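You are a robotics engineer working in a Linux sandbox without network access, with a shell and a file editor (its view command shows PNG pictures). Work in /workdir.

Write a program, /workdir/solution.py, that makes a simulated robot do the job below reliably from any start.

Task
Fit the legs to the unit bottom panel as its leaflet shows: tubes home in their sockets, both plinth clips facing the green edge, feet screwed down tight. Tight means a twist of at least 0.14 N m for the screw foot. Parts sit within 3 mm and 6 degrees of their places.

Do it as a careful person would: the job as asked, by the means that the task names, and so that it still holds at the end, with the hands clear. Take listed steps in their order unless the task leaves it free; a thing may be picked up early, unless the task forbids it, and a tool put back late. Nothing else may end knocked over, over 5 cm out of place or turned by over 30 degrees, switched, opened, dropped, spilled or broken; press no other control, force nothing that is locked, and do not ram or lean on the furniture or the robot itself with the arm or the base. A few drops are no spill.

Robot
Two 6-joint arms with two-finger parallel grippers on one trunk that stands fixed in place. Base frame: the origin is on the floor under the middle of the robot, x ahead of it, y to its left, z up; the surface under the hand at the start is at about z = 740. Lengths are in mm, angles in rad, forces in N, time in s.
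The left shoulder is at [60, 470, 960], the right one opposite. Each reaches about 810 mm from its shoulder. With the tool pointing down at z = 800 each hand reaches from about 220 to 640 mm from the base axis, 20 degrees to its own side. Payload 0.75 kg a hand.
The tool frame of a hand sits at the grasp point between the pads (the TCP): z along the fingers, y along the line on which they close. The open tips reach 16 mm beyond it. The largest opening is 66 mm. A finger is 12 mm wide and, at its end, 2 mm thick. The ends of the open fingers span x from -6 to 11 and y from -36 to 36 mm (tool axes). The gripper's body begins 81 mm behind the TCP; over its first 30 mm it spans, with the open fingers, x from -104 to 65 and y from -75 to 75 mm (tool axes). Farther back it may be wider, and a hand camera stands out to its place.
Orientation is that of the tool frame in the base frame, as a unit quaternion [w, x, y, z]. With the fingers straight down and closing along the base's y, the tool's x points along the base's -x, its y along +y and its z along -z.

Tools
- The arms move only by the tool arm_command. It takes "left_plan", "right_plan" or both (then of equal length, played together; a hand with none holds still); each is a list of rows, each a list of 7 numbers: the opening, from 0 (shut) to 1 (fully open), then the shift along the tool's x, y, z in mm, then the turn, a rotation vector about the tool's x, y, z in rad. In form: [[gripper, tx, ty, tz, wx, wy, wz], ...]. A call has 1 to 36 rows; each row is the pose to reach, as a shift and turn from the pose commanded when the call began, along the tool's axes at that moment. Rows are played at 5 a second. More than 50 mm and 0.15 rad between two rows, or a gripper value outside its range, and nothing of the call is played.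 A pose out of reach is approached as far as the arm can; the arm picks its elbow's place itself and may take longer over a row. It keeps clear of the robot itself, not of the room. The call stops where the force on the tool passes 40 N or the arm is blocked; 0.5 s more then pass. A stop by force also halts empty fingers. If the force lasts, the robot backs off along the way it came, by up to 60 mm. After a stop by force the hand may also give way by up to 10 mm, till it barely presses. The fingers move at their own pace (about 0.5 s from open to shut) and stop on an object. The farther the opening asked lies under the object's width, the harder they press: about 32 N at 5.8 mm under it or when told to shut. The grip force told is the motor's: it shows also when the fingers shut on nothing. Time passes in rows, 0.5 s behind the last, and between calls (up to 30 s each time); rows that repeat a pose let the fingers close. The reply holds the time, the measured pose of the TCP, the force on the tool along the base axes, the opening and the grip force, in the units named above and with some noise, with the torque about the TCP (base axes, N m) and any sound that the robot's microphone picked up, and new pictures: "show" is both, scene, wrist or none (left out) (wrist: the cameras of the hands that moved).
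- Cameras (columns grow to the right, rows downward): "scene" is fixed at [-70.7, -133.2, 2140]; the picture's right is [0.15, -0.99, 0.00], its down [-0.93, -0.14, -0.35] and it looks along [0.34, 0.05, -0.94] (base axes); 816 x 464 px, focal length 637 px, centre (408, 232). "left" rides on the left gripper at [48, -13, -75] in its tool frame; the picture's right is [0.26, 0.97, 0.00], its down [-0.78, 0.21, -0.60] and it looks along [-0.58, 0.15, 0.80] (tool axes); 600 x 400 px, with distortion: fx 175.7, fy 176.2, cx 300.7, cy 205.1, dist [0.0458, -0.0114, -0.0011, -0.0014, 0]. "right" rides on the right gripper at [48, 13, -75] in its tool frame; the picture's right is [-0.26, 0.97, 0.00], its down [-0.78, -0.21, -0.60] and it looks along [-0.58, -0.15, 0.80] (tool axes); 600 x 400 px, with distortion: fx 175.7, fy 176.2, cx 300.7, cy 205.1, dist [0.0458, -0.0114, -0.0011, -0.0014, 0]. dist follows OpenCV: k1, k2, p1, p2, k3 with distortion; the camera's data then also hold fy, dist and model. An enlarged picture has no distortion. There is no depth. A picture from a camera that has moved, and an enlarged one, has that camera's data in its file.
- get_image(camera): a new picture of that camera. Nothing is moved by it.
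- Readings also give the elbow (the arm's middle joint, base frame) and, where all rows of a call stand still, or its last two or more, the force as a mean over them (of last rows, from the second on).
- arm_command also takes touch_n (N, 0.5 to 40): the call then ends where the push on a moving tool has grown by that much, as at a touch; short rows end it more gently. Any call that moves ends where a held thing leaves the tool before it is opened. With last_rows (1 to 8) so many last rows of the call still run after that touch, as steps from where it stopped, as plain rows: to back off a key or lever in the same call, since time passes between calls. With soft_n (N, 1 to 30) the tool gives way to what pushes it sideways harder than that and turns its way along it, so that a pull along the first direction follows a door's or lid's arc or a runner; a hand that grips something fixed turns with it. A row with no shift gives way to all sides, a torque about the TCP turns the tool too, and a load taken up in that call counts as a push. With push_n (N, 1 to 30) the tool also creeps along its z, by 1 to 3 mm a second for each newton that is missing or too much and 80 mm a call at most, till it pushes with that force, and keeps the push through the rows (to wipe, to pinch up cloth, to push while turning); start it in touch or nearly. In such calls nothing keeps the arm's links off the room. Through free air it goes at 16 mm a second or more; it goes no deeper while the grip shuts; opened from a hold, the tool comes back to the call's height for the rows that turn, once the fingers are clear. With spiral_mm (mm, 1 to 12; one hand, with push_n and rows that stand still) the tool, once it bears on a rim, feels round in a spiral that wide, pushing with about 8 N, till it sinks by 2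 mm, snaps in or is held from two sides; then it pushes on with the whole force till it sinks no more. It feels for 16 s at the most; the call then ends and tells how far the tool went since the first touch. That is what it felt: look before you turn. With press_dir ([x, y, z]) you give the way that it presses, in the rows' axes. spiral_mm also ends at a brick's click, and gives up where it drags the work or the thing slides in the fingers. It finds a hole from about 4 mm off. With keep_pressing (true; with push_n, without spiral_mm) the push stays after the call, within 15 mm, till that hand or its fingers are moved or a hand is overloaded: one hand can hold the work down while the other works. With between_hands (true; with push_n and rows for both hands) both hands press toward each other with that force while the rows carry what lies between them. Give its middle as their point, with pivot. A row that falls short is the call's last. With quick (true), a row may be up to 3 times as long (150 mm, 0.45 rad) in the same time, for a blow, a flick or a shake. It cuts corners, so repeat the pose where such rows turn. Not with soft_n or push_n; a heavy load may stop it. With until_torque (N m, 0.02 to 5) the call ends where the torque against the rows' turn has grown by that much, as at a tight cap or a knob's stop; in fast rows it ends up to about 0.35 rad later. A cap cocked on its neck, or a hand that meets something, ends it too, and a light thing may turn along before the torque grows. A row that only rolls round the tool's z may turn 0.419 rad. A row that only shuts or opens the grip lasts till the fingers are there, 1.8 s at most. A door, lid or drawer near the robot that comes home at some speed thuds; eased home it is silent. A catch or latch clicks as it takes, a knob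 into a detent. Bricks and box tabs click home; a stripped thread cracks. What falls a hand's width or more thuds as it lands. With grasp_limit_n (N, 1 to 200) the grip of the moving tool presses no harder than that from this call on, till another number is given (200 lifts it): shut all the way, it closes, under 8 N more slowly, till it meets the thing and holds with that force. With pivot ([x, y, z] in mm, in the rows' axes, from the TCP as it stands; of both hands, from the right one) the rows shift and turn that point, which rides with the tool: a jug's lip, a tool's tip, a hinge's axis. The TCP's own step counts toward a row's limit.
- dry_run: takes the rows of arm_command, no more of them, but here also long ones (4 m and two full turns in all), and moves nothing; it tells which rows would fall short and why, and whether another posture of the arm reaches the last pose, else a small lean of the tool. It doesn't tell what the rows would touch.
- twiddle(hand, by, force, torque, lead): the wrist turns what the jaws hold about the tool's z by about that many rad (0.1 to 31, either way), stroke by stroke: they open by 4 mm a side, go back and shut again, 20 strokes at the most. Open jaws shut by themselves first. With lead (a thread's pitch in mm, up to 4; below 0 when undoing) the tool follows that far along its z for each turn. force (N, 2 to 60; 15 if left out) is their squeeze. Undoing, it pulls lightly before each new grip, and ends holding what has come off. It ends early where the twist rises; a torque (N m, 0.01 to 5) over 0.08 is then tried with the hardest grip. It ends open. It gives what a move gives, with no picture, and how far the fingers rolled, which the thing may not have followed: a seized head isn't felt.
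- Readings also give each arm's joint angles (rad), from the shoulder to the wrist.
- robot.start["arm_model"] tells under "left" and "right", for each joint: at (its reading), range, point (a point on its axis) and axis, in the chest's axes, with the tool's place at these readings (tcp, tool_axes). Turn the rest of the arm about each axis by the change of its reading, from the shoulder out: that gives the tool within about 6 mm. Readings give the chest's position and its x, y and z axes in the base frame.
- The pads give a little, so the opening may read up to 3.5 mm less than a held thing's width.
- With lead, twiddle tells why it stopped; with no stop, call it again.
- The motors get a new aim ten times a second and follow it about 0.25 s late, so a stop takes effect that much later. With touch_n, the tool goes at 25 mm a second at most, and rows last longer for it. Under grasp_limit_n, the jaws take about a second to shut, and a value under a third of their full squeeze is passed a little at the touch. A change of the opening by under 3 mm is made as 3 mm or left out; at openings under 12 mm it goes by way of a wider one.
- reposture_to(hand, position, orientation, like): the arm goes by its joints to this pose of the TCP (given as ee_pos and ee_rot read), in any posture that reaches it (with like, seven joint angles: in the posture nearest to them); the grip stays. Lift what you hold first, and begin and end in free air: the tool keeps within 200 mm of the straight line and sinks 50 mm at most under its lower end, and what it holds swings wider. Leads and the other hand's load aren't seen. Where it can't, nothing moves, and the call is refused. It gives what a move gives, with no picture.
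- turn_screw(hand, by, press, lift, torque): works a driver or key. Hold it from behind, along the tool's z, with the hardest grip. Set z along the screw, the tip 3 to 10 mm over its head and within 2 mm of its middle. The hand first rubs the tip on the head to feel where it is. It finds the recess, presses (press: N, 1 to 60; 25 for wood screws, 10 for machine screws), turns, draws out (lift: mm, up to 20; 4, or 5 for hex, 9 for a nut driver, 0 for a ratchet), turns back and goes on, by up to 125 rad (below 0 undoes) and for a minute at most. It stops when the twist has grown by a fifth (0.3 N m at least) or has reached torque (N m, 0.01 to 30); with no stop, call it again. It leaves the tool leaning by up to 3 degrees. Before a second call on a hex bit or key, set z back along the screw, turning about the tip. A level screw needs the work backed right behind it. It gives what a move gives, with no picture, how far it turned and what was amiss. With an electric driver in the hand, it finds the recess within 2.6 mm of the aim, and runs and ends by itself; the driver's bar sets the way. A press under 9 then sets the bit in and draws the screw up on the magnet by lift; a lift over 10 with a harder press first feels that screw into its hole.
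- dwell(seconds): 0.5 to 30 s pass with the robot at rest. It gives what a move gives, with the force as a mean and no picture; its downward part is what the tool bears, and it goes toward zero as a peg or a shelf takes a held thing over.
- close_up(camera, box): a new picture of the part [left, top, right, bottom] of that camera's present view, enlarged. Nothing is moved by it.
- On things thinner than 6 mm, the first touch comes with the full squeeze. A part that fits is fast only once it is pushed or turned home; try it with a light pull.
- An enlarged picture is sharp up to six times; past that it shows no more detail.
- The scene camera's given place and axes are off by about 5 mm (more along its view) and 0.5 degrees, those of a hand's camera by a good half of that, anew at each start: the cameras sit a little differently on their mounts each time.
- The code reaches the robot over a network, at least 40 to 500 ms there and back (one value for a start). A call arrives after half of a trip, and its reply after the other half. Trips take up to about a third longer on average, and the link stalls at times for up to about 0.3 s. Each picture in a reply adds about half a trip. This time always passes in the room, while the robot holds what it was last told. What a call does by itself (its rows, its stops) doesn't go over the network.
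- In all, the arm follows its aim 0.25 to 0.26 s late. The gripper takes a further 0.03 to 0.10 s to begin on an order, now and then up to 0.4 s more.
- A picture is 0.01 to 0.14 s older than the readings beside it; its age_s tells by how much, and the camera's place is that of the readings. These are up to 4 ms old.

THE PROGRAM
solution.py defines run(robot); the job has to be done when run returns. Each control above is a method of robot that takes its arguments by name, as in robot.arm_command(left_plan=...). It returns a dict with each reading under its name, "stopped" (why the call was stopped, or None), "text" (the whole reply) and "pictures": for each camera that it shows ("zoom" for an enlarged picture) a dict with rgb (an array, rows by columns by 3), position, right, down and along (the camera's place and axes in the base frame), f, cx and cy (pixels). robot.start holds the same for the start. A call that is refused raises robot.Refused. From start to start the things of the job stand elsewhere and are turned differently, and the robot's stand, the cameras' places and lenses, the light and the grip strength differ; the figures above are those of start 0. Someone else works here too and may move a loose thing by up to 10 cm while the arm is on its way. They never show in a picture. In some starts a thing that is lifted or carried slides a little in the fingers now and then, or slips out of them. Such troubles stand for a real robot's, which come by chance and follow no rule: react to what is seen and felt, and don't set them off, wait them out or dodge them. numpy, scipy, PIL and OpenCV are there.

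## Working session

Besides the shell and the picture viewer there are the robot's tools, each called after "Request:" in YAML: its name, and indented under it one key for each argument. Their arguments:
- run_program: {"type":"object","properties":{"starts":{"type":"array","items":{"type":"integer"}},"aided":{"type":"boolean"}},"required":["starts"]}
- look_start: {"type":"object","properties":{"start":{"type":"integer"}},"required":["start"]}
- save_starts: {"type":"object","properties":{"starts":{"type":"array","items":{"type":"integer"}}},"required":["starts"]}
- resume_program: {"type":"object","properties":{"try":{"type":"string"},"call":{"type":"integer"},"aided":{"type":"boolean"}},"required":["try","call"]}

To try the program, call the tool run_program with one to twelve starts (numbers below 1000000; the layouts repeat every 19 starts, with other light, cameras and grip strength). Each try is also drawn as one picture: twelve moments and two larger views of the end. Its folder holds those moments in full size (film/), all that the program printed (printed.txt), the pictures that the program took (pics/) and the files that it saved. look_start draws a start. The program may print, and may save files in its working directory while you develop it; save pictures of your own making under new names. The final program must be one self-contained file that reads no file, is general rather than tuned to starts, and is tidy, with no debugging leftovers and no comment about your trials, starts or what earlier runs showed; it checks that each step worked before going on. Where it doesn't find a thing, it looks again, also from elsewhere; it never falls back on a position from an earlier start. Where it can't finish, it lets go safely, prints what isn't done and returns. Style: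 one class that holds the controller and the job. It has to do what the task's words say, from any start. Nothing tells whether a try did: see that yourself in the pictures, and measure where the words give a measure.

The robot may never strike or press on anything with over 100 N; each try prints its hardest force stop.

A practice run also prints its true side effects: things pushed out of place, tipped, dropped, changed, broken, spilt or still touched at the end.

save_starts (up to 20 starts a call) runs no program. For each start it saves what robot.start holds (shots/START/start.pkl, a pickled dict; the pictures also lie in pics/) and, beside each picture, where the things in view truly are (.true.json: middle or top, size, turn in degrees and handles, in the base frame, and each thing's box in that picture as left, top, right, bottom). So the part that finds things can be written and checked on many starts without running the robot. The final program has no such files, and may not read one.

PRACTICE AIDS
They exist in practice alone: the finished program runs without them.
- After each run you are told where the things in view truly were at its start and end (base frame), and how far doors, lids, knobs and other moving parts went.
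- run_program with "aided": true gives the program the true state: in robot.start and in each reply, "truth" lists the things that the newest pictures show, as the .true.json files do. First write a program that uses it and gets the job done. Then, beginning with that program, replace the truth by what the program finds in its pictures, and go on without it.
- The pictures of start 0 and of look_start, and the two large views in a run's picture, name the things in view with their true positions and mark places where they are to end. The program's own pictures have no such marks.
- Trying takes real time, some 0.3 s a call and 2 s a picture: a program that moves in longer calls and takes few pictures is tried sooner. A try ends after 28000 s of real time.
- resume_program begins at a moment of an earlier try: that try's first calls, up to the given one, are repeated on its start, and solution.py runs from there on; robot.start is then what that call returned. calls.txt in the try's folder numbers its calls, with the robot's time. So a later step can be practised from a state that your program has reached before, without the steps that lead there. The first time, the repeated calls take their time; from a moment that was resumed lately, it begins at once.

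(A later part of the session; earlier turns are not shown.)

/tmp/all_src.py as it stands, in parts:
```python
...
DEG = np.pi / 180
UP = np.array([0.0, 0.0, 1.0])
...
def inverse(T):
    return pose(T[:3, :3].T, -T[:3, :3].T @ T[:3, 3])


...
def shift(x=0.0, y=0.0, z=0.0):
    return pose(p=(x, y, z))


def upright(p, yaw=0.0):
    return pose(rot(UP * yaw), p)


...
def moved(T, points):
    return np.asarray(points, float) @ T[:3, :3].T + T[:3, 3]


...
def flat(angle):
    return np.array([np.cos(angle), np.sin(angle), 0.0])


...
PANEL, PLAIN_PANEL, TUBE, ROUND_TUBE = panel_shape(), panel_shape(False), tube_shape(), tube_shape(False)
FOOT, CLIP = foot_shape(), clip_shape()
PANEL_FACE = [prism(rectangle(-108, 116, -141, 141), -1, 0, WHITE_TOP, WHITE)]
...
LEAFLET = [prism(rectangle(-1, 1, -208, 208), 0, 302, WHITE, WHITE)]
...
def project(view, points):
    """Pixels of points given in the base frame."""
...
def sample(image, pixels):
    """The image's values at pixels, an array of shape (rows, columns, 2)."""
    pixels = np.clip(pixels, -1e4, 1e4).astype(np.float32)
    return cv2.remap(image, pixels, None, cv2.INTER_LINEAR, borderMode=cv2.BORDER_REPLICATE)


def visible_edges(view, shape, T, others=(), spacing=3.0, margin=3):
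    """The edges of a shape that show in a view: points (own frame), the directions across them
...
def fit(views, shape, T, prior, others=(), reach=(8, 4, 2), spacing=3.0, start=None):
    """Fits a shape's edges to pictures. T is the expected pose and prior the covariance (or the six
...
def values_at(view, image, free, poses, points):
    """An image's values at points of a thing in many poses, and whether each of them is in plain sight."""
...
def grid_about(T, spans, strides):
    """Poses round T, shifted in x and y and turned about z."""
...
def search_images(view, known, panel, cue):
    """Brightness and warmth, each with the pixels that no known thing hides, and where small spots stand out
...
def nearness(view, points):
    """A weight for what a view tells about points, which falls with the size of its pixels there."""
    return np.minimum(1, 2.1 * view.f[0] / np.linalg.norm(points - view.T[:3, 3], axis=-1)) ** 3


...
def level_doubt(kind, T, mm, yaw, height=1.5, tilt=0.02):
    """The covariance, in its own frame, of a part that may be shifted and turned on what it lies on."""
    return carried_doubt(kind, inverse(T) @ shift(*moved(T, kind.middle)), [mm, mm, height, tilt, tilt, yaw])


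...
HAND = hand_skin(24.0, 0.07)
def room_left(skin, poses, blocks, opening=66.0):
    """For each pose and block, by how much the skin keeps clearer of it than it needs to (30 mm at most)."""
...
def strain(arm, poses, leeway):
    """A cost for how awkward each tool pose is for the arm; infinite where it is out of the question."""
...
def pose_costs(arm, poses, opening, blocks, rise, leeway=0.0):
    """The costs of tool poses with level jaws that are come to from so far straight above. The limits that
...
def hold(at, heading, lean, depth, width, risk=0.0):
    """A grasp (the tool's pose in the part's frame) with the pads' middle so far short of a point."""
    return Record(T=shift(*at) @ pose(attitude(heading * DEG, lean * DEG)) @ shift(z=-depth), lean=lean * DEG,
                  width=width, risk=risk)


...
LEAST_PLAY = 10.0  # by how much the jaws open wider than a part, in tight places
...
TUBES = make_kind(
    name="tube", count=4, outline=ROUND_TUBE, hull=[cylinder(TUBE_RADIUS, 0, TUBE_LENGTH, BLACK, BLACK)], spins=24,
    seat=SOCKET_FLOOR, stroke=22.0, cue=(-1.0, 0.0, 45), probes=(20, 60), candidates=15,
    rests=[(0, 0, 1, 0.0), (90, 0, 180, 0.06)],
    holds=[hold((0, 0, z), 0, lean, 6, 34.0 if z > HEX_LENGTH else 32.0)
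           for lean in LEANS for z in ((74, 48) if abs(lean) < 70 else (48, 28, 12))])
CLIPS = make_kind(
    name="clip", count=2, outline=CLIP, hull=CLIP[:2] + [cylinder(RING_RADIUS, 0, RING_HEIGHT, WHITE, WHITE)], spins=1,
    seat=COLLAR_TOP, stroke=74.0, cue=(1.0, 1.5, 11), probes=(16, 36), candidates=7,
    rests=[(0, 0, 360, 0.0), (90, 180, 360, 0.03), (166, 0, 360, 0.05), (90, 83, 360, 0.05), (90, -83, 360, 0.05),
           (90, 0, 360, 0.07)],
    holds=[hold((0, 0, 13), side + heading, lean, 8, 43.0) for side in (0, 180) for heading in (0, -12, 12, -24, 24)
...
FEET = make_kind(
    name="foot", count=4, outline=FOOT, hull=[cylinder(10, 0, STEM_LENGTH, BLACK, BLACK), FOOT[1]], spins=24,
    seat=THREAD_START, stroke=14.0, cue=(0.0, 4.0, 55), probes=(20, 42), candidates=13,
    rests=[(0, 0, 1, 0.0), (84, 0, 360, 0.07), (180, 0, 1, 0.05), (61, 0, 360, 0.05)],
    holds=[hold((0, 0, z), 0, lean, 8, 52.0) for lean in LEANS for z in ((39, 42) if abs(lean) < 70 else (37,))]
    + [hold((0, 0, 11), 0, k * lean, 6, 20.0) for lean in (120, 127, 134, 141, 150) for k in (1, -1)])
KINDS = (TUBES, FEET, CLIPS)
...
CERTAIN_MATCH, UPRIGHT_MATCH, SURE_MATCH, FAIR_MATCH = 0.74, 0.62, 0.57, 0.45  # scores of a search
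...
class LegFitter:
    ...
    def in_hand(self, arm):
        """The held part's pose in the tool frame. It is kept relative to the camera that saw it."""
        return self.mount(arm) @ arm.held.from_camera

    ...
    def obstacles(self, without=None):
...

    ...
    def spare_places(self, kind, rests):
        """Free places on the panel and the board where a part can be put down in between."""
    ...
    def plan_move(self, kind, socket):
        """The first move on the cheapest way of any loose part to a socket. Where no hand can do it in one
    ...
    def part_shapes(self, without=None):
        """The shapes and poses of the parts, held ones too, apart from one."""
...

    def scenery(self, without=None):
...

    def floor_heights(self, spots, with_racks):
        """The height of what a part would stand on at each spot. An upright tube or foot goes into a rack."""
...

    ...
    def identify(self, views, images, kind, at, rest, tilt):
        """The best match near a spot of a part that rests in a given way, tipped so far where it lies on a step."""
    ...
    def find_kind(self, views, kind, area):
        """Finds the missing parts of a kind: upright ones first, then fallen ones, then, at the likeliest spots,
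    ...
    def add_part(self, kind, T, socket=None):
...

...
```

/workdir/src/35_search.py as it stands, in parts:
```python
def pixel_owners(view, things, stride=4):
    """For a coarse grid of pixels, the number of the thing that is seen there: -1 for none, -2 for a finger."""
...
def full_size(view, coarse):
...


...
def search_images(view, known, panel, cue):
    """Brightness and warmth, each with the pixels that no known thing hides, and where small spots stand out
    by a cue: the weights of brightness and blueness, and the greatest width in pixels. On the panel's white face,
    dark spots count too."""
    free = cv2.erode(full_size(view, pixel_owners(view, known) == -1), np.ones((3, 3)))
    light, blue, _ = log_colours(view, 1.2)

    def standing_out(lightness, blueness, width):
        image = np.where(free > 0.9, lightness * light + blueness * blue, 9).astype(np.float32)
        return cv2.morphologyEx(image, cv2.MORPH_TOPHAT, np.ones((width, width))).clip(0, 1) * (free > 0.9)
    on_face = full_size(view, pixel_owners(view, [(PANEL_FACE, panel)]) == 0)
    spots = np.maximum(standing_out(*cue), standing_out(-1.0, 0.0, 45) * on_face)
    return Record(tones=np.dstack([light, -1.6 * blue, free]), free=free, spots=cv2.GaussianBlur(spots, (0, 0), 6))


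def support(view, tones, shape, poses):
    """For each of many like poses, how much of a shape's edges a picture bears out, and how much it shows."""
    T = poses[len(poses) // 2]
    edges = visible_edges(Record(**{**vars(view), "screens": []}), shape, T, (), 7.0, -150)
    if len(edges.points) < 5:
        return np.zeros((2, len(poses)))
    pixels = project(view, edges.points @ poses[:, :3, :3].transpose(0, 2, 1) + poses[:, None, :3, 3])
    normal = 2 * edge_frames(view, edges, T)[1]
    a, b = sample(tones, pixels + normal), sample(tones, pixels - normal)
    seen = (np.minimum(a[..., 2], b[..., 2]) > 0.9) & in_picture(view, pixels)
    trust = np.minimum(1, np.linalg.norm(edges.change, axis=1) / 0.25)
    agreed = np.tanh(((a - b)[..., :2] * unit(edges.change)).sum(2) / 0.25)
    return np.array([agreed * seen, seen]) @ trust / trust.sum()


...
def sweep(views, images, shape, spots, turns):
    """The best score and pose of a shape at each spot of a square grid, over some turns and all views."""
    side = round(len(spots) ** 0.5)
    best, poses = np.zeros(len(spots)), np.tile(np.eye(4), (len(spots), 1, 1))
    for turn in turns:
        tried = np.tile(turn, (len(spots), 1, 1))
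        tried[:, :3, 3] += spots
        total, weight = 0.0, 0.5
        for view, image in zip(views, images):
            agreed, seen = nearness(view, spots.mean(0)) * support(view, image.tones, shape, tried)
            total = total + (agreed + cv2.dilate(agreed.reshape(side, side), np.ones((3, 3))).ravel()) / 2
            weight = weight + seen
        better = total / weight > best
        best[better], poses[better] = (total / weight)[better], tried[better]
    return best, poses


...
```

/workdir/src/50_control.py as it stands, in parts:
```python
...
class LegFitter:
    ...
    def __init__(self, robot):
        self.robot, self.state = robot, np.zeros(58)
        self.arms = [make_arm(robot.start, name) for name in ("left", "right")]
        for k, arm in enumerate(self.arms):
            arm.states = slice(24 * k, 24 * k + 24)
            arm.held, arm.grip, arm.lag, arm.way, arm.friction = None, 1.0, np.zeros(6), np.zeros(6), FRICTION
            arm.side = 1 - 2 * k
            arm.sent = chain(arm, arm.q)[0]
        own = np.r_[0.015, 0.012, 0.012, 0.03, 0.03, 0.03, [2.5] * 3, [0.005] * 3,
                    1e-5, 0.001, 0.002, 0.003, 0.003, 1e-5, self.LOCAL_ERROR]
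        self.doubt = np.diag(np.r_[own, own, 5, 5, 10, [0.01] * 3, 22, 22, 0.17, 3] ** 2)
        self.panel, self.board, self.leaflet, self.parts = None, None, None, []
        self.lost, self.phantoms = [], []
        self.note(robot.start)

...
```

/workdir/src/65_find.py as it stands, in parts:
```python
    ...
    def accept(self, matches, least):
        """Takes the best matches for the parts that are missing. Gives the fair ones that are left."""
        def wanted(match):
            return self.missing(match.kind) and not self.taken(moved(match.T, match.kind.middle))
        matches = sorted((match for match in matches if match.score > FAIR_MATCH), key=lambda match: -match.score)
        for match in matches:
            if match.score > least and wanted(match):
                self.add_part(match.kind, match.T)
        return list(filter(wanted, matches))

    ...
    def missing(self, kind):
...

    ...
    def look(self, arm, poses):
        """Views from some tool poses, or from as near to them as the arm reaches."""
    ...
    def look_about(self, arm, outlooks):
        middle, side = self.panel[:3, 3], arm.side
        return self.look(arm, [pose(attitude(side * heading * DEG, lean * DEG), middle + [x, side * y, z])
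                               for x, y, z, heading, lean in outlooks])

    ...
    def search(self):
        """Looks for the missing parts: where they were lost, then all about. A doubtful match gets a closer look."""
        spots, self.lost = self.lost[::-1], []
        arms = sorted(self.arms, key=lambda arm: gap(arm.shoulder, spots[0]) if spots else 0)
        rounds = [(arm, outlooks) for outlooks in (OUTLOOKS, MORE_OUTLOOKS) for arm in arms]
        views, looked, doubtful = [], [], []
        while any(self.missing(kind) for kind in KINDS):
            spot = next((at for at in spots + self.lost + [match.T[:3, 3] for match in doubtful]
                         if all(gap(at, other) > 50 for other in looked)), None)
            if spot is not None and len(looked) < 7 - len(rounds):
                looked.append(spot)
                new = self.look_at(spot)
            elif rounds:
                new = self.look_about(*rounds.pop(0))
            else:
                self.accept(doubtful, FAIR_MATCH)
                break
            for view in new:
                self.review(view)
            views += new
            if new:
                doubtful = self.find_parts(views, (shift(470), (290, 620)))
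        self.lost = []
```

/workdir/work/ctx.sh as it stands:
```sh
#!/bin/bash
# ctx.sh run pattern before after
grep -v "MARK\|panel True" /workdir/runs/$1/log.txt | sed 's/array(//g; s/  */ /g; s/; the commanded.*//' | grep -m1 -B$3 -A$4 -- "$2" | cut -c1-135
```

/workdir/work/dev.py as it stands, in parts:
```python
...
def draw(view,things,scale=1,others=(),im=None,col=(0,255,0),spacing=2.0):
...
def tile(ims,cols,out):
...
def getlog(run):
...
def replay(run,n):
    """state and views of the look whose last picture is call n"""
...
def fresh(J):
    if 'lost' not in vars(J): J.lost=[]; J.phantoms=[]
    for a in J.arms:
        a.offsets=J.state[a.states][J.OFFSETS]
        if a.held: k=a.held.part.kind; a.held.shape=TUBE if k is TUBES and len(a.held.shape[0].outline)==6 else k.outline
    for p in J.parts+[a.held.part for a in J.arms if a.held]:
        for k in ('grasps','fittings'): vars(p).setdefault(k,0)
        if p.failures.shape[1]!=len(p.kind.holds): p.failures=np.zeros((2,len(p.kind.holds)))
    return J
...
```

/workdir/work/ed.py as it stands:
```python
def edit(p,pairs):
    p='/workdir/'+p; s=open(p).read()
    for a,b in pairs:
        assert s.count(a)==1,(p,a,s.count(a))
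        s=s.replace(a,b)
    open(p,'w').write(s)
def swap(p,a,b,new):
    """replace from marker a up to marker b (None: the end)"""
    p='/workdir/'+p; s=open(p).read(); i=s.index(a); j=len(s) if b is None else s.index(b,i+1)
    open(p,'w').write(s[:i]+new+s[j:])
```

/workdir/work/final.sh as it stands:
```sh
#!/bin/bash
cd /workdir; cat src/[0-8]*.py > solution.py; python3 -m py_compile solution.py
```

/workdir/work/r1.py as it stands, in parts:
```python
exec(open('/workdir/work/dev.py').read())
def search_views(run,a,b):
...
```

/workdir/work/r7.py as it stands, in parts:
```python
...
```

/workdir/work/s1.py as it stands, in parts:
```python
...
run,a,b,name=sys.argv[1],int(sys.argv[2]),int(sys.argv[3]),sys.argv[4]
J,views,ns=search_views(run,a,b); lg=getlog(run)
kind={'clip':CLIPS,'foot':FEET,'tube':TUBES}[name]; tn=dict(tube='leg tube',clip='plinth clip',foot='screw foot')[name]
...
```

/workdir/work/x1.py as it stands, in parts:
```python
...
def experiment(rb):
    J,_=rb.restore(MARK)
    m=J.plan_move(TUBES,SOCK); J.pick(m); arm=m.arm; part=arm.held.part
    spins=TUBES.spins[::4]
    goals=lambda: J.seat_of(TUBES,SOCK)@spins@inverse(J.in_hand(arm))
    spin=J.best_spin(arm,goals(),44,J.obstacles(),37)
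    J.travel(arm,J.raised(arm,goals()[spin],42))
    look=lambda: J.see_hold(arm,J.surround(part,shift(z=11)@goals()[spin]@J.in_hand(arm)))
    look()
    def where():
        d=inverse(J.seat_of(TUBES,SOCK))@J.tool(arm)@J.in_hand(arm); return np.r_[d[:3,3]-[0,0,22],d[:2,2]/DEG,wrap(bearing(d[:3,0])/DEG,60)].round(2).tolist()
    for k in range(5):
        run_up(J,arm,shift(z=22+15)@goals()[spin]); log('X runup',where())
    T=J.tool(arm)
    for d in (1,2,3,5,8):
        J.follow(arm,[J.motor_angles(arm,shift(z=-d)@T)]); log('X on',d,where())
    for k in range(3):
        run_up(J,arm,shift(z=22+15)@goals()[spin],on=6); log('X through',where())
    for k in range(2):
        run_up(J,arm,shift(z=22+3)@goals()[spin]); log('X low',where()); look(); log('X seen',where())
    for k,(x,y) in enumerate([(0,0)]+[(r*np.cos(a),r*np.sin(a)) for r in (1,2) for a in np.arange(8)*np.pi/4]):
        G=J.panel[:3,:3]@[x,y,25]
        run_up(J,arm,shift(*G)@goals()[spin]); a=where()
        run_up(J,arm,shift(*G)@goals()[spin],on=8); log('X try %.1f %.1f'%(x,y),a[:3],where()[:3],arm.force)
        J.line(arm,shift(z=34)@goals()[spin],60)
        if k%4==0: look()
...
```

View /workdir/work/a.png

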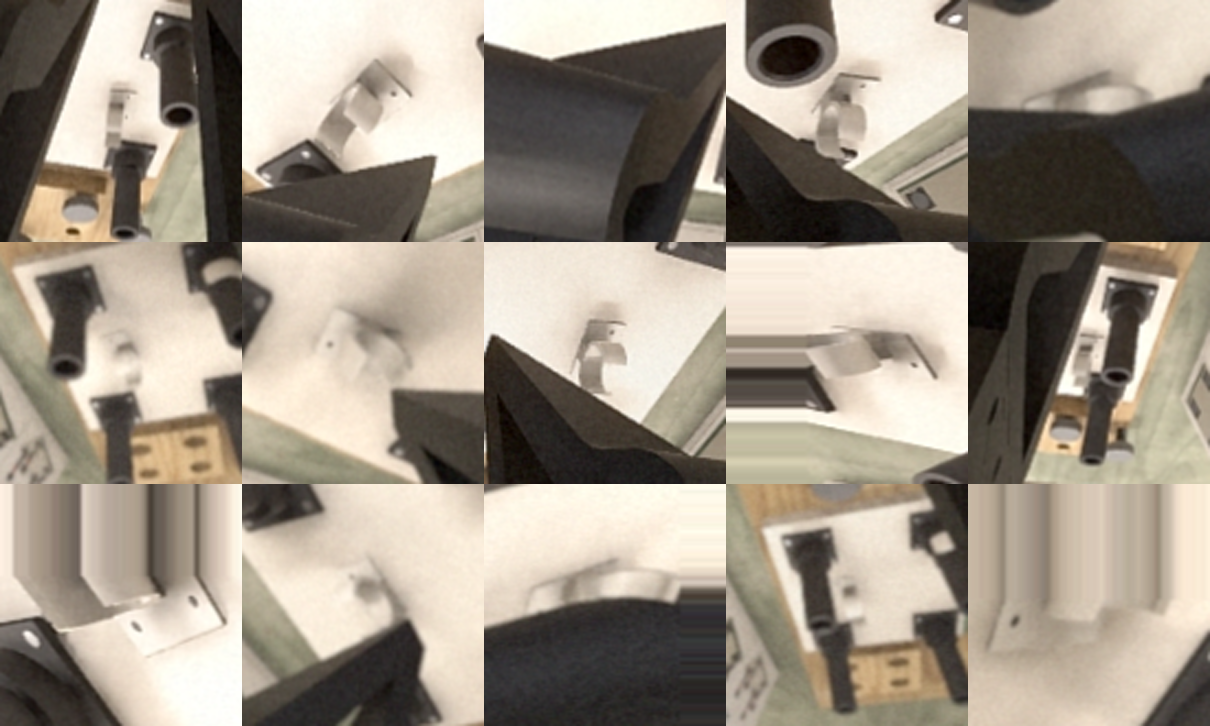

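```bash
cd /workdir && cat > /tmp/e.py <<'EOF'
exec(open('/workdir/work/ed.py').read())
edit('src/35_search.py',[
('''def support(view, tones, shape, poses):
    """For each of many like poses, how much of a shape's edges a picture bears out, and how much it shows."""
    T = poses[len(poses) // 2]
    edges = visible_edges(Record(**{**vars(view), "screens": []}), shape, T, (), 7.0, -150)
''','''def support(view, image, shape, poses):
    """For each of many like poses, how much of a shape's edges a picture bears out, and how much it shows."""
    T = poses[len(poses) // 2]
    edges = visible_edges(Record(**{**vars(view), "screens": []}), shape, T, image.backdrop, 7.0, -150)
'''),
("a, b = sample(tones, pixels + normal), sample(tones, pixels - normal)\n    seen","a, b = sample(image.tones, pixels + normal), sample(image.tones, pixels - normal)\n    seen"),
("support(view, image.tones, shape, tried)","support(view, image, shape, tried)"),
('''    on_face = full_size(view, pixel_owners(view, [(PANEL_FACE, panel)]) == 0)
    spots = np.maximum(standing_out(*cue), standing_out(-1.0, 0.0, 45) * on_face)
    return Record(tones=np.dstack([light, -1.6 * blue, free]), free=free, spots=cv2.GaussianBlur(spots, (0, 0), 6))
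''','''    backdrop = [(PANEL_FACE, panel)]
    on_face = full_size(view, pixel_owners(view, backdrop) == 0)
    spots = np.maximum(standing_out(*cue), standing_out(-1.0, 0.0, 45) * on_face)
    return Record(tones=np.dstack([light, -1.6 * blue, free]), free=free, spots=cv2.GaussianBlur(spots, (0, 0), 6),
                  backdrop=backdrop)
''')])
EOF
python3 /tmp/e.py; python3 work/s1.py 029_start31 355 389 clip;  python3 work/s1.py 029_start21 245 283 clip
```

```text
[356, 358, 360, 362, 365, 367, 369, 371, 374, 376, 378, 380, 383, 385, 387, 389] panel [397.84 -55.45 767.  ] [([448.0, -65.0, 792.0], 90, 99.0)]
135 rank 28 22.26351629384989
   0 0.20 [ -8.11 -19.41  -8.53]   1 0.52 [-1.01  0.41  3.96]   2 0.21 [ -3.33   0.58 -16.41]   3 0.25 [12.72 -4.9  -0.81]   4 0.23 [ 3.89 -9.64 -1.8 ]   5 0.24 [-6.79 -1.37  2.85]
   0 0.23 [-0.33 -3.4  -8.88]   1 0.38 [-1.9   4.12  3.96]   2 0.11 [ -0.32  17.17 -15.48]   3 0.30 [-0.17 -9.48 -3.41]   4 0.19 [ 4.7  12.44 -1.95]   5 0.22 [-15.81   9.32   1.73]
[250, 252, 254, 256, 259, 261, 263, 265, 268, 270, 272, 274, 277, 279, 281, 283] panel [425.27 142.79 767.  ] [([476.0, 188.0, 783.0], 0, -53.0)]
151 rank 0 11.216272994798153
   0 0.67 [ 1.48  2.95 -0.8 ]   1 0.32 [ 7.65 26.04 13.28]   2 0.32 [11.37 15.23 -6.13]   3 0.25 [-10.15  26.36   6.5 ]   4 0.23 [7.59 0.03 6.59]   5 0.29 [ 6.59 13.48 13.21]
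   0 0.67 [ 1.48  2.97 -0.86]   1 0.30 [ 7.85 23.91 12.69]   2 0.31 [12.14 16.5  -6.49]   3 0.25 [16.06 20.48  5.97]   4 0.25 [15.39 -0.04  4.73]   5 0.23 [ 7.72 13.53 11.01]
```

```bash
cd /workdir && cat >> work/s1.py <<'EOF'
print([(k,moved(inverse(J.panel),s)[:2].round()) for k,s in enumerate(spots[:40]) if s[2]>760 and s[2]<768], moved(inverse(J.panel),c))
sp=shift(470)@grid_about(np.eye(4),(290,620,0),(8,8,1)); sp[:,2,3]=J.floor_heights(sp[:,:3,3],False)
total,weight=0.,.5
for view,image in zip(views,images):
    values,seen=values_at(view,image.spots,image.free,sp,np.outer(kind.probes,UP)); seen=seen*nearness(view,sp[:,None,:3,3]); total,weight=total+np.sqrt(values)*seen,weight+seen
sc=(total/weight).max(1).reshape(155,73).T[::-1,::-1]
print(sc.max())
cv2.imwrite('/workdir/work/b.png',cv2.resize((sc*400).clip(0,255).astype(np.uint8),None,fx=7,fy=7,interpolation=cv2.INTER_NEAREST))
EOF
python3 work/s1.py 029_start31 355 389 clip | tail -2
```

```text
[(0, array([24.,  8.])), (1, array([ 40., -32.])), (3, array([-104.,    7.])), (9, array([24., 48.])), (10, array([ 63., 144.])), (14, array([ 73., -64.])), (19, array([-112.,  -33.])), (21, array([  0., -25.])), (22, array([103., 152.])), (24, array([-79., -65.])), (25, array([ 33., -72.])), (28, array([64., -0.])), (32, array([-65., 143.])), (34, array([-113.,  143.])), (37, array([-119., -137.])), (38, array([-112.,   47.])), (39, array([  33., -112.]))] [44.05 -9.76 25.  ]
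0.5317970207677676
```

View /workdir/work/b.png

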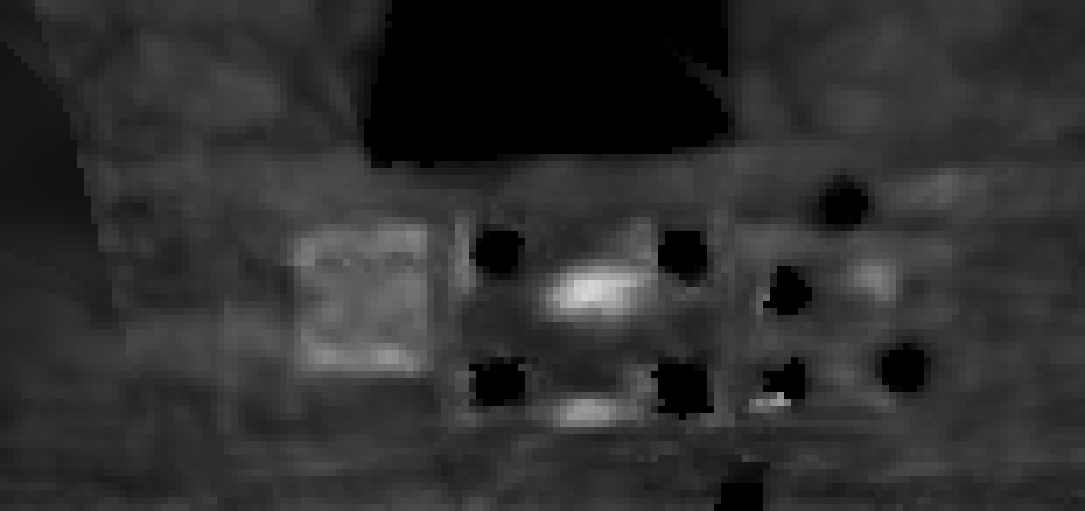

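```bash
cd /workdir && cat > work/s2.py <<'EOF'
exec(open('/workdir/work/r1.py').read().rsplit("if __name__",1)[0])
run,a,b,name=sys.argv[1],int(sys.argv[2]),int(sys.argv[3]),sys.argv[4]
J,views,ns=search_views(run,a,b); lg=getlog(run)
kind={'clip':CLIPS,'foot':FEET,'tube':TUBES}[name]
S={}; acc=J.accept
def accept(ms,least):
    for m in ms:
        if m.score: S[id(m.T)]=m.score
    return acc(ms,least)
J.accept=accept
P=list(J.parts)
for m in sorted({2,4,8,len(views)}):
    J.parts=list(P); t0=time.time()
    left=J.find_kind(views[:m],kind,(shift(470),(290,620)))
    print(m,'%ds'%(time.time()-t0),[('%.2f'%S[id(p.T)],moved(p.T,kind.middle).round(),p.T[2,2].round(1)) for p in J.parts[len(P):]],'left',[('%.2f'%x.score,moved(x.T,kind.middle).round(),x.T[2,2].round(1)) for x in left[:3]])
EOF
cat work/par.sh; nproc; (python3 work/s2.py 029_start31 355 389 clip > /tmp/o1 &  python3 work/s2.py 029_start21 245 283 clip > /tmp/o2 & python3 work/s1.py 029_start28 440 473 foot > /tmp/o3 & wait); cat /tmp/o1 /tmp/o2 /tmp/o3 | cut -c1-300
```

```text
#!/bin/bash
# par.sh script args...: runs the script on two halves of the args
s=$1; shift; n=$#; h=$(( (n+1)/2 )); a=("$@")
(OMP_NUM_THREADS=1 OPENBLAS_NUM_THREADS=1 python3 $s "${a[@]:0:h}" > /tmp/o1 2>&1 & OMP_NUM_THREADS=1 OPENBLAS_NUM_THREADS=1 python3 $s "${a[@]:h}" > /tmp/o2 2>&1; wait); cat /tmp/o1 /tmp/o2
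2
2 29s [] left [('0.53', array([ 445., -112.,  795.]), np.float64(-0.0)), ('0.51', array([ 441., -106.,  795.]), np.float64(-0.0)), ('0.49', array([454., 265., 793.]), np.float64(0.0))]
4 40s [('0.59', array([441., -66., 795.]), np.float64(0.0))] left []
8 62s [] left [('0.50', array([441., -65., 796.]), np.float64(0.0)), ('0.48', array([441., -65., 796.]), np.float64(0.0))]
16 72s [] left [('0.47', array([288., -52., 789.]), np.float64(0.0))]
2 42s [] left [('0.56', array([326., 293., 795.]), np.float64(-0.0)), ('0.46', array([311., 181., 789.]), np.float64(-0.0)), ('0.46', array([291., 178., 783.]), np.float64(1.0))]
4 6s [('0.62', array([480., 193., 782.]), np.float64(1.0))] left []
8 8s [('0.67', array([480., 192., 782.]), np.float64(1.0))] left []
16 9s [('0.67', array([480., 192., 782.]), np.float64(1.0))] left []
[440, 442, 444, 446, 449, 451, 453, 455, 458, 460, 462, 464, 467, 469, 471, 473] panel [490.81  16.35 767.  ] [([672.0, -306.0, 759.0], 61, -114.0)]
320 rank 1 3.8619054803924096
   0 0.27 [10.99 19.05  3.06]   1 0.30 [ 5.38 -1.97  6.21]   2 0.27 [-2.82 19.46  2.12]   3 0.39 [-3.8   9.04 -0.69]
   0 0.22 [ 9.25 12.29  2.35]   1 0.30 [ 4.26 -1.46  5.66]   2 0.28 [-3.06 19.8   2.06]   3 0.39 [-4.43  8.55 -0.19]
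[(12, array([-104., -142.])), (27, array([-105.,  138.])), (34, array([103., 149.])), (38, array([ 104., -147.]))] [ 174.07 -327.34   -8.  ]
0.6810952817278628
```

View /workdir/work/a.png

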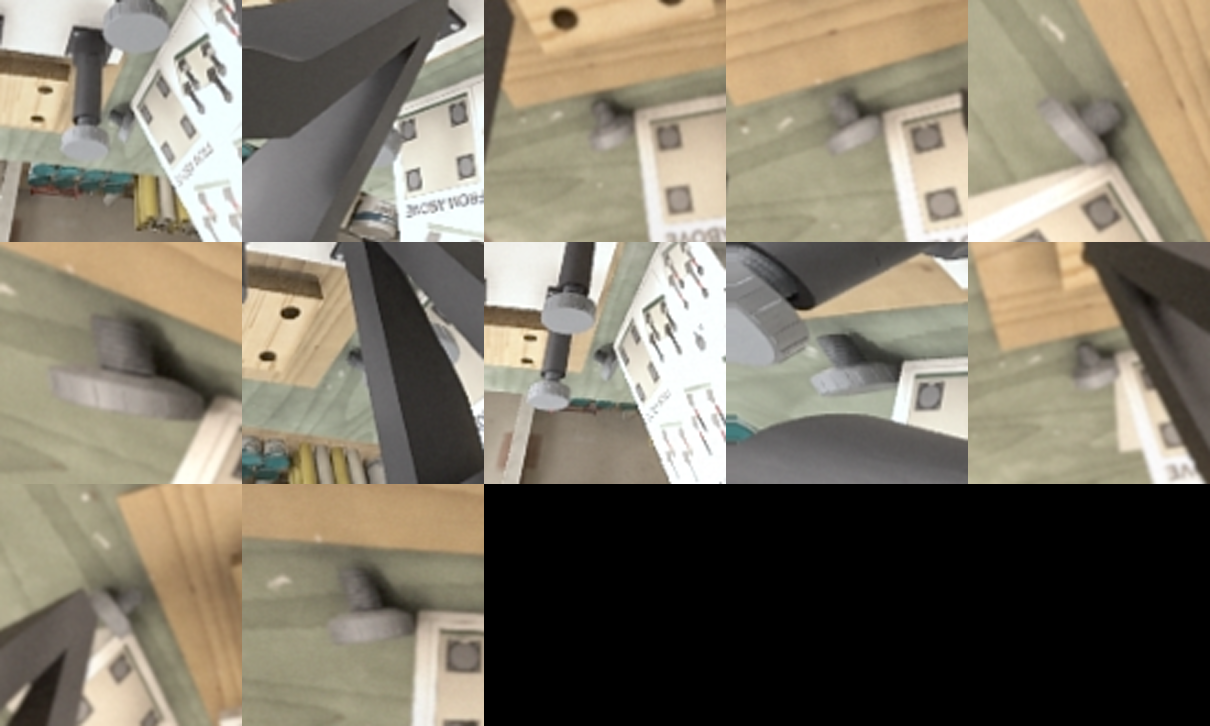

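```bash
cd /workdir && cat > work/s3.py <<'EOF'
exec(open('/workdir/work/r1.py').read().rsplit("if __name__",1)[0])
J,views,ns=search_views('029_start28',440,473); kind=FEET
c=moved(J.panel,[174.07,-327.34,-8.])
known=[(PANEL[1:],J.panel),(LEAFLET,J.leaflet)]+J.part_shapes()
images=[search_images(v,known,J.panel,kind.cue) for v in views]
x=J.identify(views,images,kind,np.r_[c[:2],740],kind.rests[3],0)
def merit(k): return values_at(views[k], images[k].free, images[k].free, shift(*c)[None], kind.corners)[1].mean()*nearness(views[k],c)
ch=sorted(range(len(views)),key=merit)[::-1][:4]; vs=[views[k] for k in ch]
print(J.floor_heights(c[None],True),x.score,x.T[:3,2],[merit(k) for k in ch])
res=[]
for a in range(0,360,10):
    T=shift(*c[:2],740)@upright([0,0,0],a*DEG)@kind.rests[3].T
    f=fit(vs,FOOT,T,level_doubt(kind,T,5,.15),J.scenery(),(6,4,2)); res.append((f.share,a,f))
res.sort(key=lambda r:-r[0]); print([(round(r[0],2),r[1],moved(r[2].T,kind.middle)-c) for r in res[:3]])
f=res[0][2]; ims=[]
for T in (x.T,f.T):
  for v in vs:
    p=project(v,c[None])[0]; im=draw(v,[(FOOT,T)],3,J.scenery()); ims.append(cv2.getRectSubPix(im,(270,270),(float(p[0]*3),float(p[1]*3))))
tile(ims,4,'/workdir/work/a.png')
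J.add_part(FEET,f.T); m=J.plan_move(FEET,1); print(m and (m.cost,m.hold.lean/DEG))
EOF
python3 work/s3.py
```

```text
[740.] 0.3949384494322079 [0.81 0.35 0.48] [np.float64(1.0), np.float64(0.9375), np.float64(0.8193390546363944), np.float64(0.7947334138096174)]
[(np.float64(0.57), 350, array([-1.78,  2.3 ,  0.25])), (np.float64(0.56), 10, array([-0.43,  1.86,  0.25])), (np.float64(0.56), 30, array([-0.54,  1.26, -0.35]))]
(np.float64(26.829751413851724), 90.0)
```

View /workdir/work/a.png

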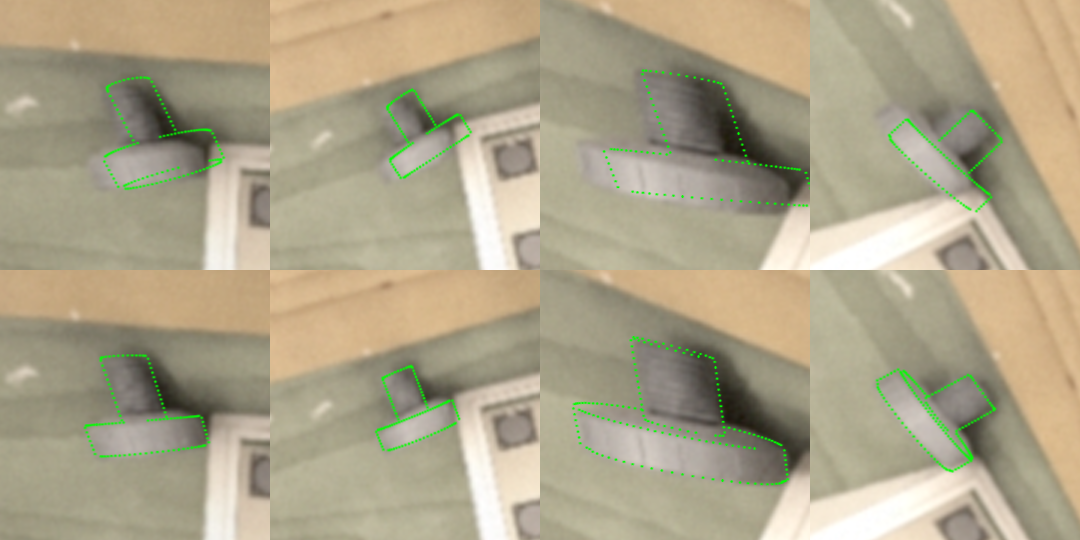

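```bash
cd /workdir && work/ctx.sh 029_start19 "stopped near a part" 12 8; echo; work/ctx.sh 029_start21 "no room for the hand" 10 22; echo; work/ctx.sh 029_start21 "fingers missed a clip" 7 3
```

```text
 run_up 4 [ 1.1 0.1 -0.4 0. ]
 #147 lower True tube depth 22.1 F [ 1.2 -1.4 2.6]
 opening 62.0 61.6 0.0
 refit tube 0.91 0.94/309 [-0.2 1.2 -0.8 0.4 -0.3 -0. ] err[-1.1 -0.4 -0.8] tilt 0/0 yawerr 0.9
 other clip 0.90 0.92/202 [ 0.5 -1.6 0. 0.3 0.2 0.1] err[-2.4 -4.7 -0.5] tilt 0/0 yawerr 1.3
 seated tube True [ 1. 0.8 -0.8] yaw -60.0
BRING clip 1
 plan ('left', 'lean 10 w 3', 'cost 26.4', [327.8, 215.7, 764.5]), '->', None, [333.3, -22.1, 783. ]))
 refit clip 0.85 0.93/566 [-0.9 0.3 0.1 -1.1 -0.2 -0.1] err[-2.2 -3.8 -0.4] tilt 1/0 yawerr 1.2
 other clip 0.96 0.98/213 [-0.7 -0.9 3. -0. 0.5 -0.2] err[-2.3 -3.6 0.7] tilt 0/0 yawerr 0.5
 opening 31.6 31.6 0.0
 #157 STOPPED stopped in row 1 (left hand): the force on the tool passed its limit at 45 N (the readings are from after the stop)
 TROUBLE #157 stopped near a part: stopped in row 1 (left hand): the force on the tool passed its limit at 45 N (the readings are from 
RECOVER
 opening 43.2 42.4 0.1
BRING clip 1
 plan ('left', 'lean 10 w 3', 'cost 26.6', [325.8, 308.9, 765.7]), '->', None, [333.1, -21.5, 783. ]))
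 refit clip 0.89 0.95/560 [-0.1 -0.2 -0.9 -0.9 -0.4 0.2] err[-2.3 -3.6 -0.2] tilt 1/0 yawerr 0.7
 opening 31.6 32.0 0.1
 settle [-0.5 -1.6 -1.7 0.5] -> 0 [-0.5 -1.6 -1.7 0.5]
 opening 0 2.8 33.1

 plan ('right', 'lean -20 w 52', 'cost 24.0', [ 392.4, -269.7, 771. ]), '->', None, [335. , 106.5, 789. ]))
 #502 panel False 1.00 1.00/27 [-0.1 -0.6 -0.9 -0.1 0. 0. ]
 refit foot 0.87 0.98/319 [-0.2 1.7 -1.3 0.2 -0.1 -0. ] err[ 1.5 -0.3 -1.3] tilt 0/0
 other foot 0.72 0.84/106 [-1.4 -0.3 0.5 -0. 0.2 0. ] err[ 0.9 -0.5 -2.8] tilt 2/0
 settle [-0.1 -0.3 -0. 0.3] -> 0 [-0.1 -0.3 -0. 0.3]
 opening 0 49.9 27.7
 #507 panel False 0.00 0.00/0 [0. 0. 0. 0. 0. 0.]
 hold 0.69/333 [-0. -0.1 0.1 -0.1 -0.6 -0. ] err[ 1.1 0.5 -0.9] tilt 0/0
 put_down #507
 hold 0.66/290 [-2.4 4.8 -2.4 6.6 3.2 0. ] err[2.3 0.3 2.9] tilt 8/4
 TROUBLE #510 no room for the hand
RECOVER
 other foot 0.94 0.96/126 [-0.6 -0.2 -0.2 0.2 0.3 -0. ] err[ 1.4 1.4 -0. ] tilt 3/0
 put_down #513
 TROUBLE #513 no room for the hand
RECOVER
 other foot 0.92 0.94/126 [ 0.6 -0.4 -0.3 -0. 0. -0. ] err[ 1.6 0.9 -0.3] tilt 3/0
 put_down #516
 TROUBLE #516 no room for the hand
RECOVER
 other foot 0.95 0.96/112 [-0. -0.3 0.2 -0. -0.2 0. ] err[ 1.6 1. -0.1] tilt 3/0
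 opening 66.0 66.0 0.1
BRING foot 0
 LOOK_ON foot 0
 #523 STOPPED stopped in row 22 (right hand): the arm was blocked
 TROUBLE #523 stopped on the way: stopped in row 22 (right hand): the arm was blocked
RECOVER
BRING foot 0
 LOOK_ON foot 0
 refit foot 0.11 0.14/303 [-0.5 1.3 -2.7 -0.2 -0.2 -0. ] err[-151. -1. -5.] tilt 0/0
 SEARCH [0, 1, 0]
 look_at #529 [418.9 97.7 816.9]
 found foot 0.60 [412.2 61.8 789.2] up -1.0 err[-0.7 -0.2 0.2] tilt 179/180

 other foot 0.98 0.98/131 [ 0.7 0.4 0.3 -0.3 -0.4 -0. ] err[1.8 1.7 0.2] tilt 2/0
 plan ('left', 'lean 0 w 43', 'cost 9.8', [326.1, 448.9, 765.5]), '->', 1, None)
 refit clip 0.90 0.94/516 [ 0.3 -0.3 0.2 0.6 0.3 0.1] err[-0.8 -3.4 0.7] tilt 0/0 yawerr -0.3
 opening 60.0 60.0 0.1
 settle [ 0.2 -0.1 -1.4 0.2] -> 0 [ 0.2 -0.1 -1.4 0.2]
 opening 0 0.0 21.9
 opening 63.0 62.9 0.0
 TROUBLE #168 the fingers missed a clip
RECOVER
 opening 66.0 66.0 0.0
BRING clip 1
```

```bash
cd /workdir && cat > work/s4.py <<'EOF'
exec(open('/workdir/work/dev.py').read())
J,arm,v=replay('029_start21',513); arm=J.arms[1]; print(arm.held.hold.lean/DEG, J.in_hand(arm))
kind,hold_=arm.held.part.kind,arm.held.hold
places=np.array(J.spare_places(kind,kind.rests[:2])); print(len(places))
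poses=places[:,None]@kind.spins@inverse(J.in_hand(arm))
print(poses[0,0])
costs=pose_costs(arm,poses,hold_.width+LEAST_PLAY,J.obstacles(),20,2.5).min(1); print(np.isfinite(costs).sum(),np.sort(costs)[:5])
up=places[:,2,2]>.9
for P,ps in zip(places[up],poses[up]):
    s=np.maximum(strain(arm,ps,2.5),strain(arm,shift(z=20)@ps,2.5)); r=room_left(HAND,ps,J.obstacles(),62.).min(1)
    print(P[:3,3],'%.1f %.1f'%(s.min(),r.max()),(np.isfinite(s)&(r>-5)).sum())
EOF
python3 work/s4.py
```

```text
-20.0 [[ -0.95   0.04   0.3  -13.31]
 [  0.     0.99  -0.11   4.67]
 [ -0.3   -0.11  -0.95  49.85]
 [  0.     0.     0.     1.  ]]
351
[[ -0.95  -0.01  -0.3  337.1 ]
 [  0.03   0.99  -0.11 107.32]
 [  0.3   -0.11  -0.95 818.74]
 [  0.     0.     0.     1.  ]]
0 [inf inf inf inf inf]
[334.79 106.19 767.  ] 4.3 17.6 0
[334.47 141.19 767.  ] inf 21.6 0
[334.15 176.18 767.  ] inf 15.6 0
[379.79 106.6  767.  ] inf 18.5 0
[379.47 141.6  767.  ] inf 20.7 0
[379.15 176.6  767.  ] inf 19.3 0
[424.79 107.01 767.  ] inf 13.4 0
[424.47 142.01 767.  ] inf 16.5 0
[424.14 177.01 767.  ] inf 16.0 0
[469.78 107.43 767.  ] inf 22.9 0
[469.46 142.42 767.  ] inf 18.1 0
[469.14 177.42 767.  ] inf 1.1 0
[514.78 107.84 767.  ] inf 9.2 0
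[514.46 142.84 767.  ] inf 16.5 0
[514.14 177.84 767.  ] inf -0.8 0
[306.08 351.89 749.  ] inf 29.5 0
[305.38 431.88 749.  ] inf 29.5 0
[304.68 511.88 749.  ] inf 29.5 0
[374.68 512.49 749.  ] inf 29.5 0
[444.67 513.1  749.  ] inf 29.5 0
[514.67 513.71 749.  ] inf 29.5 0
```

```bash
cd /workdir && cat > /tmp/e.py <<'EOF'
exec(open('/workdir/work/ed.py').read())
edit('src/50_control.py',[("self.lost, self.phantoms = [], []","self.lost, self.phantoms, self.vain_searches = [], [], 0")])
edit('src/65_find.py',[
('''        matches = sorted((match for match in matches if match.score > FAIR_MATCH), key=lambda match: -match.score)
''','''        fair = FAIR_MATCH - 0.04 * min(self.vain_searches, 3)
        matches = sorted((match for match in matches if match.score > fair), key=lambda match: -match.score)
'''),
('''        middle, side = self.panel[:3, 3], arm.side
''','''        middle, side = self.panel[:3, 3] + 25 * (flat(2.4 * self.vain_searches) - flat(0)), arm.side
'''),
('''        """Looks for the missing parts: where they were lost, then all about. A doubtful match gets a closer look."""
''','''        """Looks for the missing parts: where they were lost, then all about. A doubtful match gets a closer look.
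        After a search in vain, the next one looks from other places and follows up fainter matches."""
'''),
('''                self.accept(doubtful, FAIR_MATCH)
''','''                self.accept(doubtful, 0.0)
'''),
('''        self.lost = []

''','''        self.lost = []
        self.vain_searches = self.vain_searches + 1 if any(self.missing(kind) for kind in KINDS) else 0

'''),
])
edit('work/dev.py',[("    if 'lost' not in vars(J)","    vars(J).setdefault('vain_searches',0)\n    if 'lost' not in vars(J)")])
EOF
python3 /tmp/e.py; cat work/r8.py; work/par.sh work/r7.py 0 3 4 6 10 11 14 15 16 18 | cut -c1-200
```

```text
exec(open('/workdir/work/r7.py').read().split("for s in sys.argv")[0])
for run in sys.argv[1:]:
    t0=time.time(); lg=getlog(run); m=min(int(f.split('mark_')[1][:-4]) for f in glob.glob('runs/%s/mark_[0-9]*.pkl'%run)); J=getmark(run,m)
    ns=[n for n in range(6,m+1) if lg[n][0]=='get_image' and lg[n][1]['camera']!='scene'][:8]; views=[]
    for n in ns:
        K,arm,v=replay(run,n); v[0].arm=J.arms[arm.name=='right']; views.append(J.placed(v[0]))
    truth=[t for n in ns for t in lg[n][2]['truth']]; D=J.panel[:3,3]-true_panel(truth)[:3,3]
    th=[dict(t,c=np.array(t['centre'])+D) for t in truth if t['name'] in NAMES.values()]
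    J.parts=[]; J.phantoms=[]; S=hooked(J); left=J.find_parts(views,(J.board@shift(70),(240,480)))[:2]
    f=lambda p,sc:'%s%d'%(p.kind.name[0],100*sc)+('' if label(th,p.kind,p.T)[0]<8 and label(th,p.kind,p.T)[1]<15 else '(d%d t%d)'%label(th,p.kind,p.T)[:2])
    print(run[9:],'%.0fs'%(time.time()-t0),*[f(p,S[id(p.T)]) for p in J.parts],'|',*[J.missing(k) for k in KINDS],*[f(m,m.score) for m in left],flush=True)
0 27s t90:0.83 f0:0.77 f0:0.74 c0:0.84 c0:0.82 | missing [0, 0, 0]
3 50s t95:0.76 f0:0.69 c0:0.85 c0:0.82 | missing [0, 1, 0]
4 97s t0:0.87 f0:0.70 f61:0.77 c0:0.84 c90:0.63 | missing [0, 0, 0]
6 120s t90:0.74 f0:0.72 f61:0.80 c0:0.80 | missing [0, 0, 1] c0:0.56(d220) c0:0.53(d222)
10 43s t101:0.67 f0:0.76 f61:0.74 c0:0.81 c0:0.77 | missing [0, 0, 0]
11 55s t90:0.79 f61:0.79 f61:0.72 c0:0.84 c0:0.83 | missing [0, 0, 0]
14 174s t90:0.72 f61:0.76 f180:0.66 c175:0.71 c151:0.68 | missing [0, 0, 0]
15 45s t0:0.89 f0:0.73 f61:0.70 c0:0.89 c0:0.82 | missing [0, 0, 0]
16 36s t0:0.90 f0:0.72 f78:0.60 c0:0.88 c0:0.85 | missing [0, 0, 0]
18 47s t90:0.69 f148:0.60(d17) c0:0.82 c0:0.76 | missing [0, 1, 0]Traceback (most recent call last):
  File "/tmp/e.py", line 3, in <module>
    edit('src/65_find.py',[
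    ~~~~^^^^^^^^^^^^^^^^^^^
    ('''        matches = sorted((match for match in matches if match.score > FAIR_MATCH), key=lambda match: -match.score)
    ^^^^^^^^^^^^^^^^^^^^^^^^^^^^^^^^^^^^^^^^^^^^^^^^^^^^^^^^^^^^^^^^^^^^^^^^^^^^^^^^^^^^^^^^^^^^^^^^^^^^^^^^^^^^^^^^^^^^^^
    ...<18 lines>...
    '''),
    ^^^^^
    ])
    ^^
  File "<string>", line 4, in edit
AssertionError: ('/workdir/src/65_find.py', '        self.lost = []\n\n', 0)
```

```bash
cd /workdir && tail -c 120 src/65_find.py | cat -A | tail -3; python3 - <<'EOF'
s=open('/tmp/e.py').read()
s=s.replace('''edit('src/50_control.py',[("self.lost, self.phantoms = [], []","self.lost, self.phantoms, self.vain_searches = [], [], 0")])\n''','')
s=s.replace("""('''        self.lost = []

''','''        self.lost = []
        self.vain_searches = self.vain_searches + 1 if any(self.missing(kind) for kind in KINDS) else 0

'''),""","""('''(290, 620)))
        self.lost = []
''','''(290, 620)))
        self.lost = []
        self.vain_searches = self.vain_searches + 1 if any(self.missing(kind) for kind in KINDS) else 0
'''),""")
exec(s)
EOF
grep -n "vain" src/*.py | cut -c1-150; work/par.sh work/r8.py 027_start44 027_start45 027_start47 027_start48 027_start49 027_start51 027_start52 027_start53 027_start54 027_start55 027_start56 027_start57 023_start1 023_start5 023_start7 023_start13| cut -c1-200
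```

```text
            if new:$
                doubtful = self.find_parts(views, (shift(470), (290, 620)))$
        self.lost = []$
src/50_control.py:29:        self.lost, self.phantoms, self.vain_searches = [], [], 0
src/65_find.py:72:        fair = FAIR_MATCH - 0.04 * min(self.vain_searches, 3)
src/65_find.py:150:        middle, side = self.panel[:3, 3] + 25 * (flat(2.4 * self.vain_searches) - flat(0)), arm.side
src/65_find.py:198:        After a search in vain, the next one looks from other places and follows up fainter matches."""
src/65_find.py:220:        self.vain_searches = self.vain_searches + 1 if any(self.missing(kind) for kind in KINDS) else 0
44 12s t86 t85 t79 t70 f71 f67 f66 f62 c83 c81 | 0 0 0
45 41s t85 t84 t79 t71 f82 f82 f74 c77 c77 | 0 1 0 f56 f56
47 18s t88 t84 t79 t74 f80 f79 f69 f65 c82 c69 | 0 0 0
48 39s t85 t84 t84 t77 f74 f69 f65 f59 c78 c74 | 0 0 0
49 11s t88 t84 t80 t78 f83 f79 f68 f62 c80 c79 | 0 0 0
51 89s t88 t87 t82 t82 f75 f73 f69 f67 c83 c63 | 0 0 0
52 12s t81 t78 t70 t66 f79 f69 f69 f64 c73 c66 | 0 0 0
53 39s t88 t88 t85 t83 f83 f79 f75 f61 c79 c78 | 0 0 0
54 31s t83 t83 t82 t81 f76 f71 f62 c86 c78 | 0 1 0 f54 f45(d18 t61)
55 35s t86 t84 t81 t74 f77 f75 f71 f58 c76 c74 | 0 0 0
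56 18s t87 t87 t86 t85 f83 f82 f81 f74 c77 c76 | 0 0 0
57 46s t86 t85 t80 t79 f76 f69 f68 f60 c80 c77 | 0 0 0
1 50s t88 t85 t81 t83 f71 f71 f69 c81 c80 | 0 1 0 f54 f54
5 49s t83 t79 t73 t71 f77 f75 f70 f59 c79 c79 | 0 0 0
7 40s t86 t83 t75 t72 f82 f78 f74 f60 c75 c75 | 0 0 0
13 88s t87 t87 t84 t83 f78 f69 f68 f67 c84 c66 | 0 0 0
```

```bash
cd /workdir && work/final.sh && rm -rf snap/src && cp -r src snap/src && cp solution.py snap/clean_030.py && awk 'length>120' solution.py | wc -l && python3 -m pyflakes solution.py 2>&1 | head
```

```text
0
python3.13: No module named pyflakes
```

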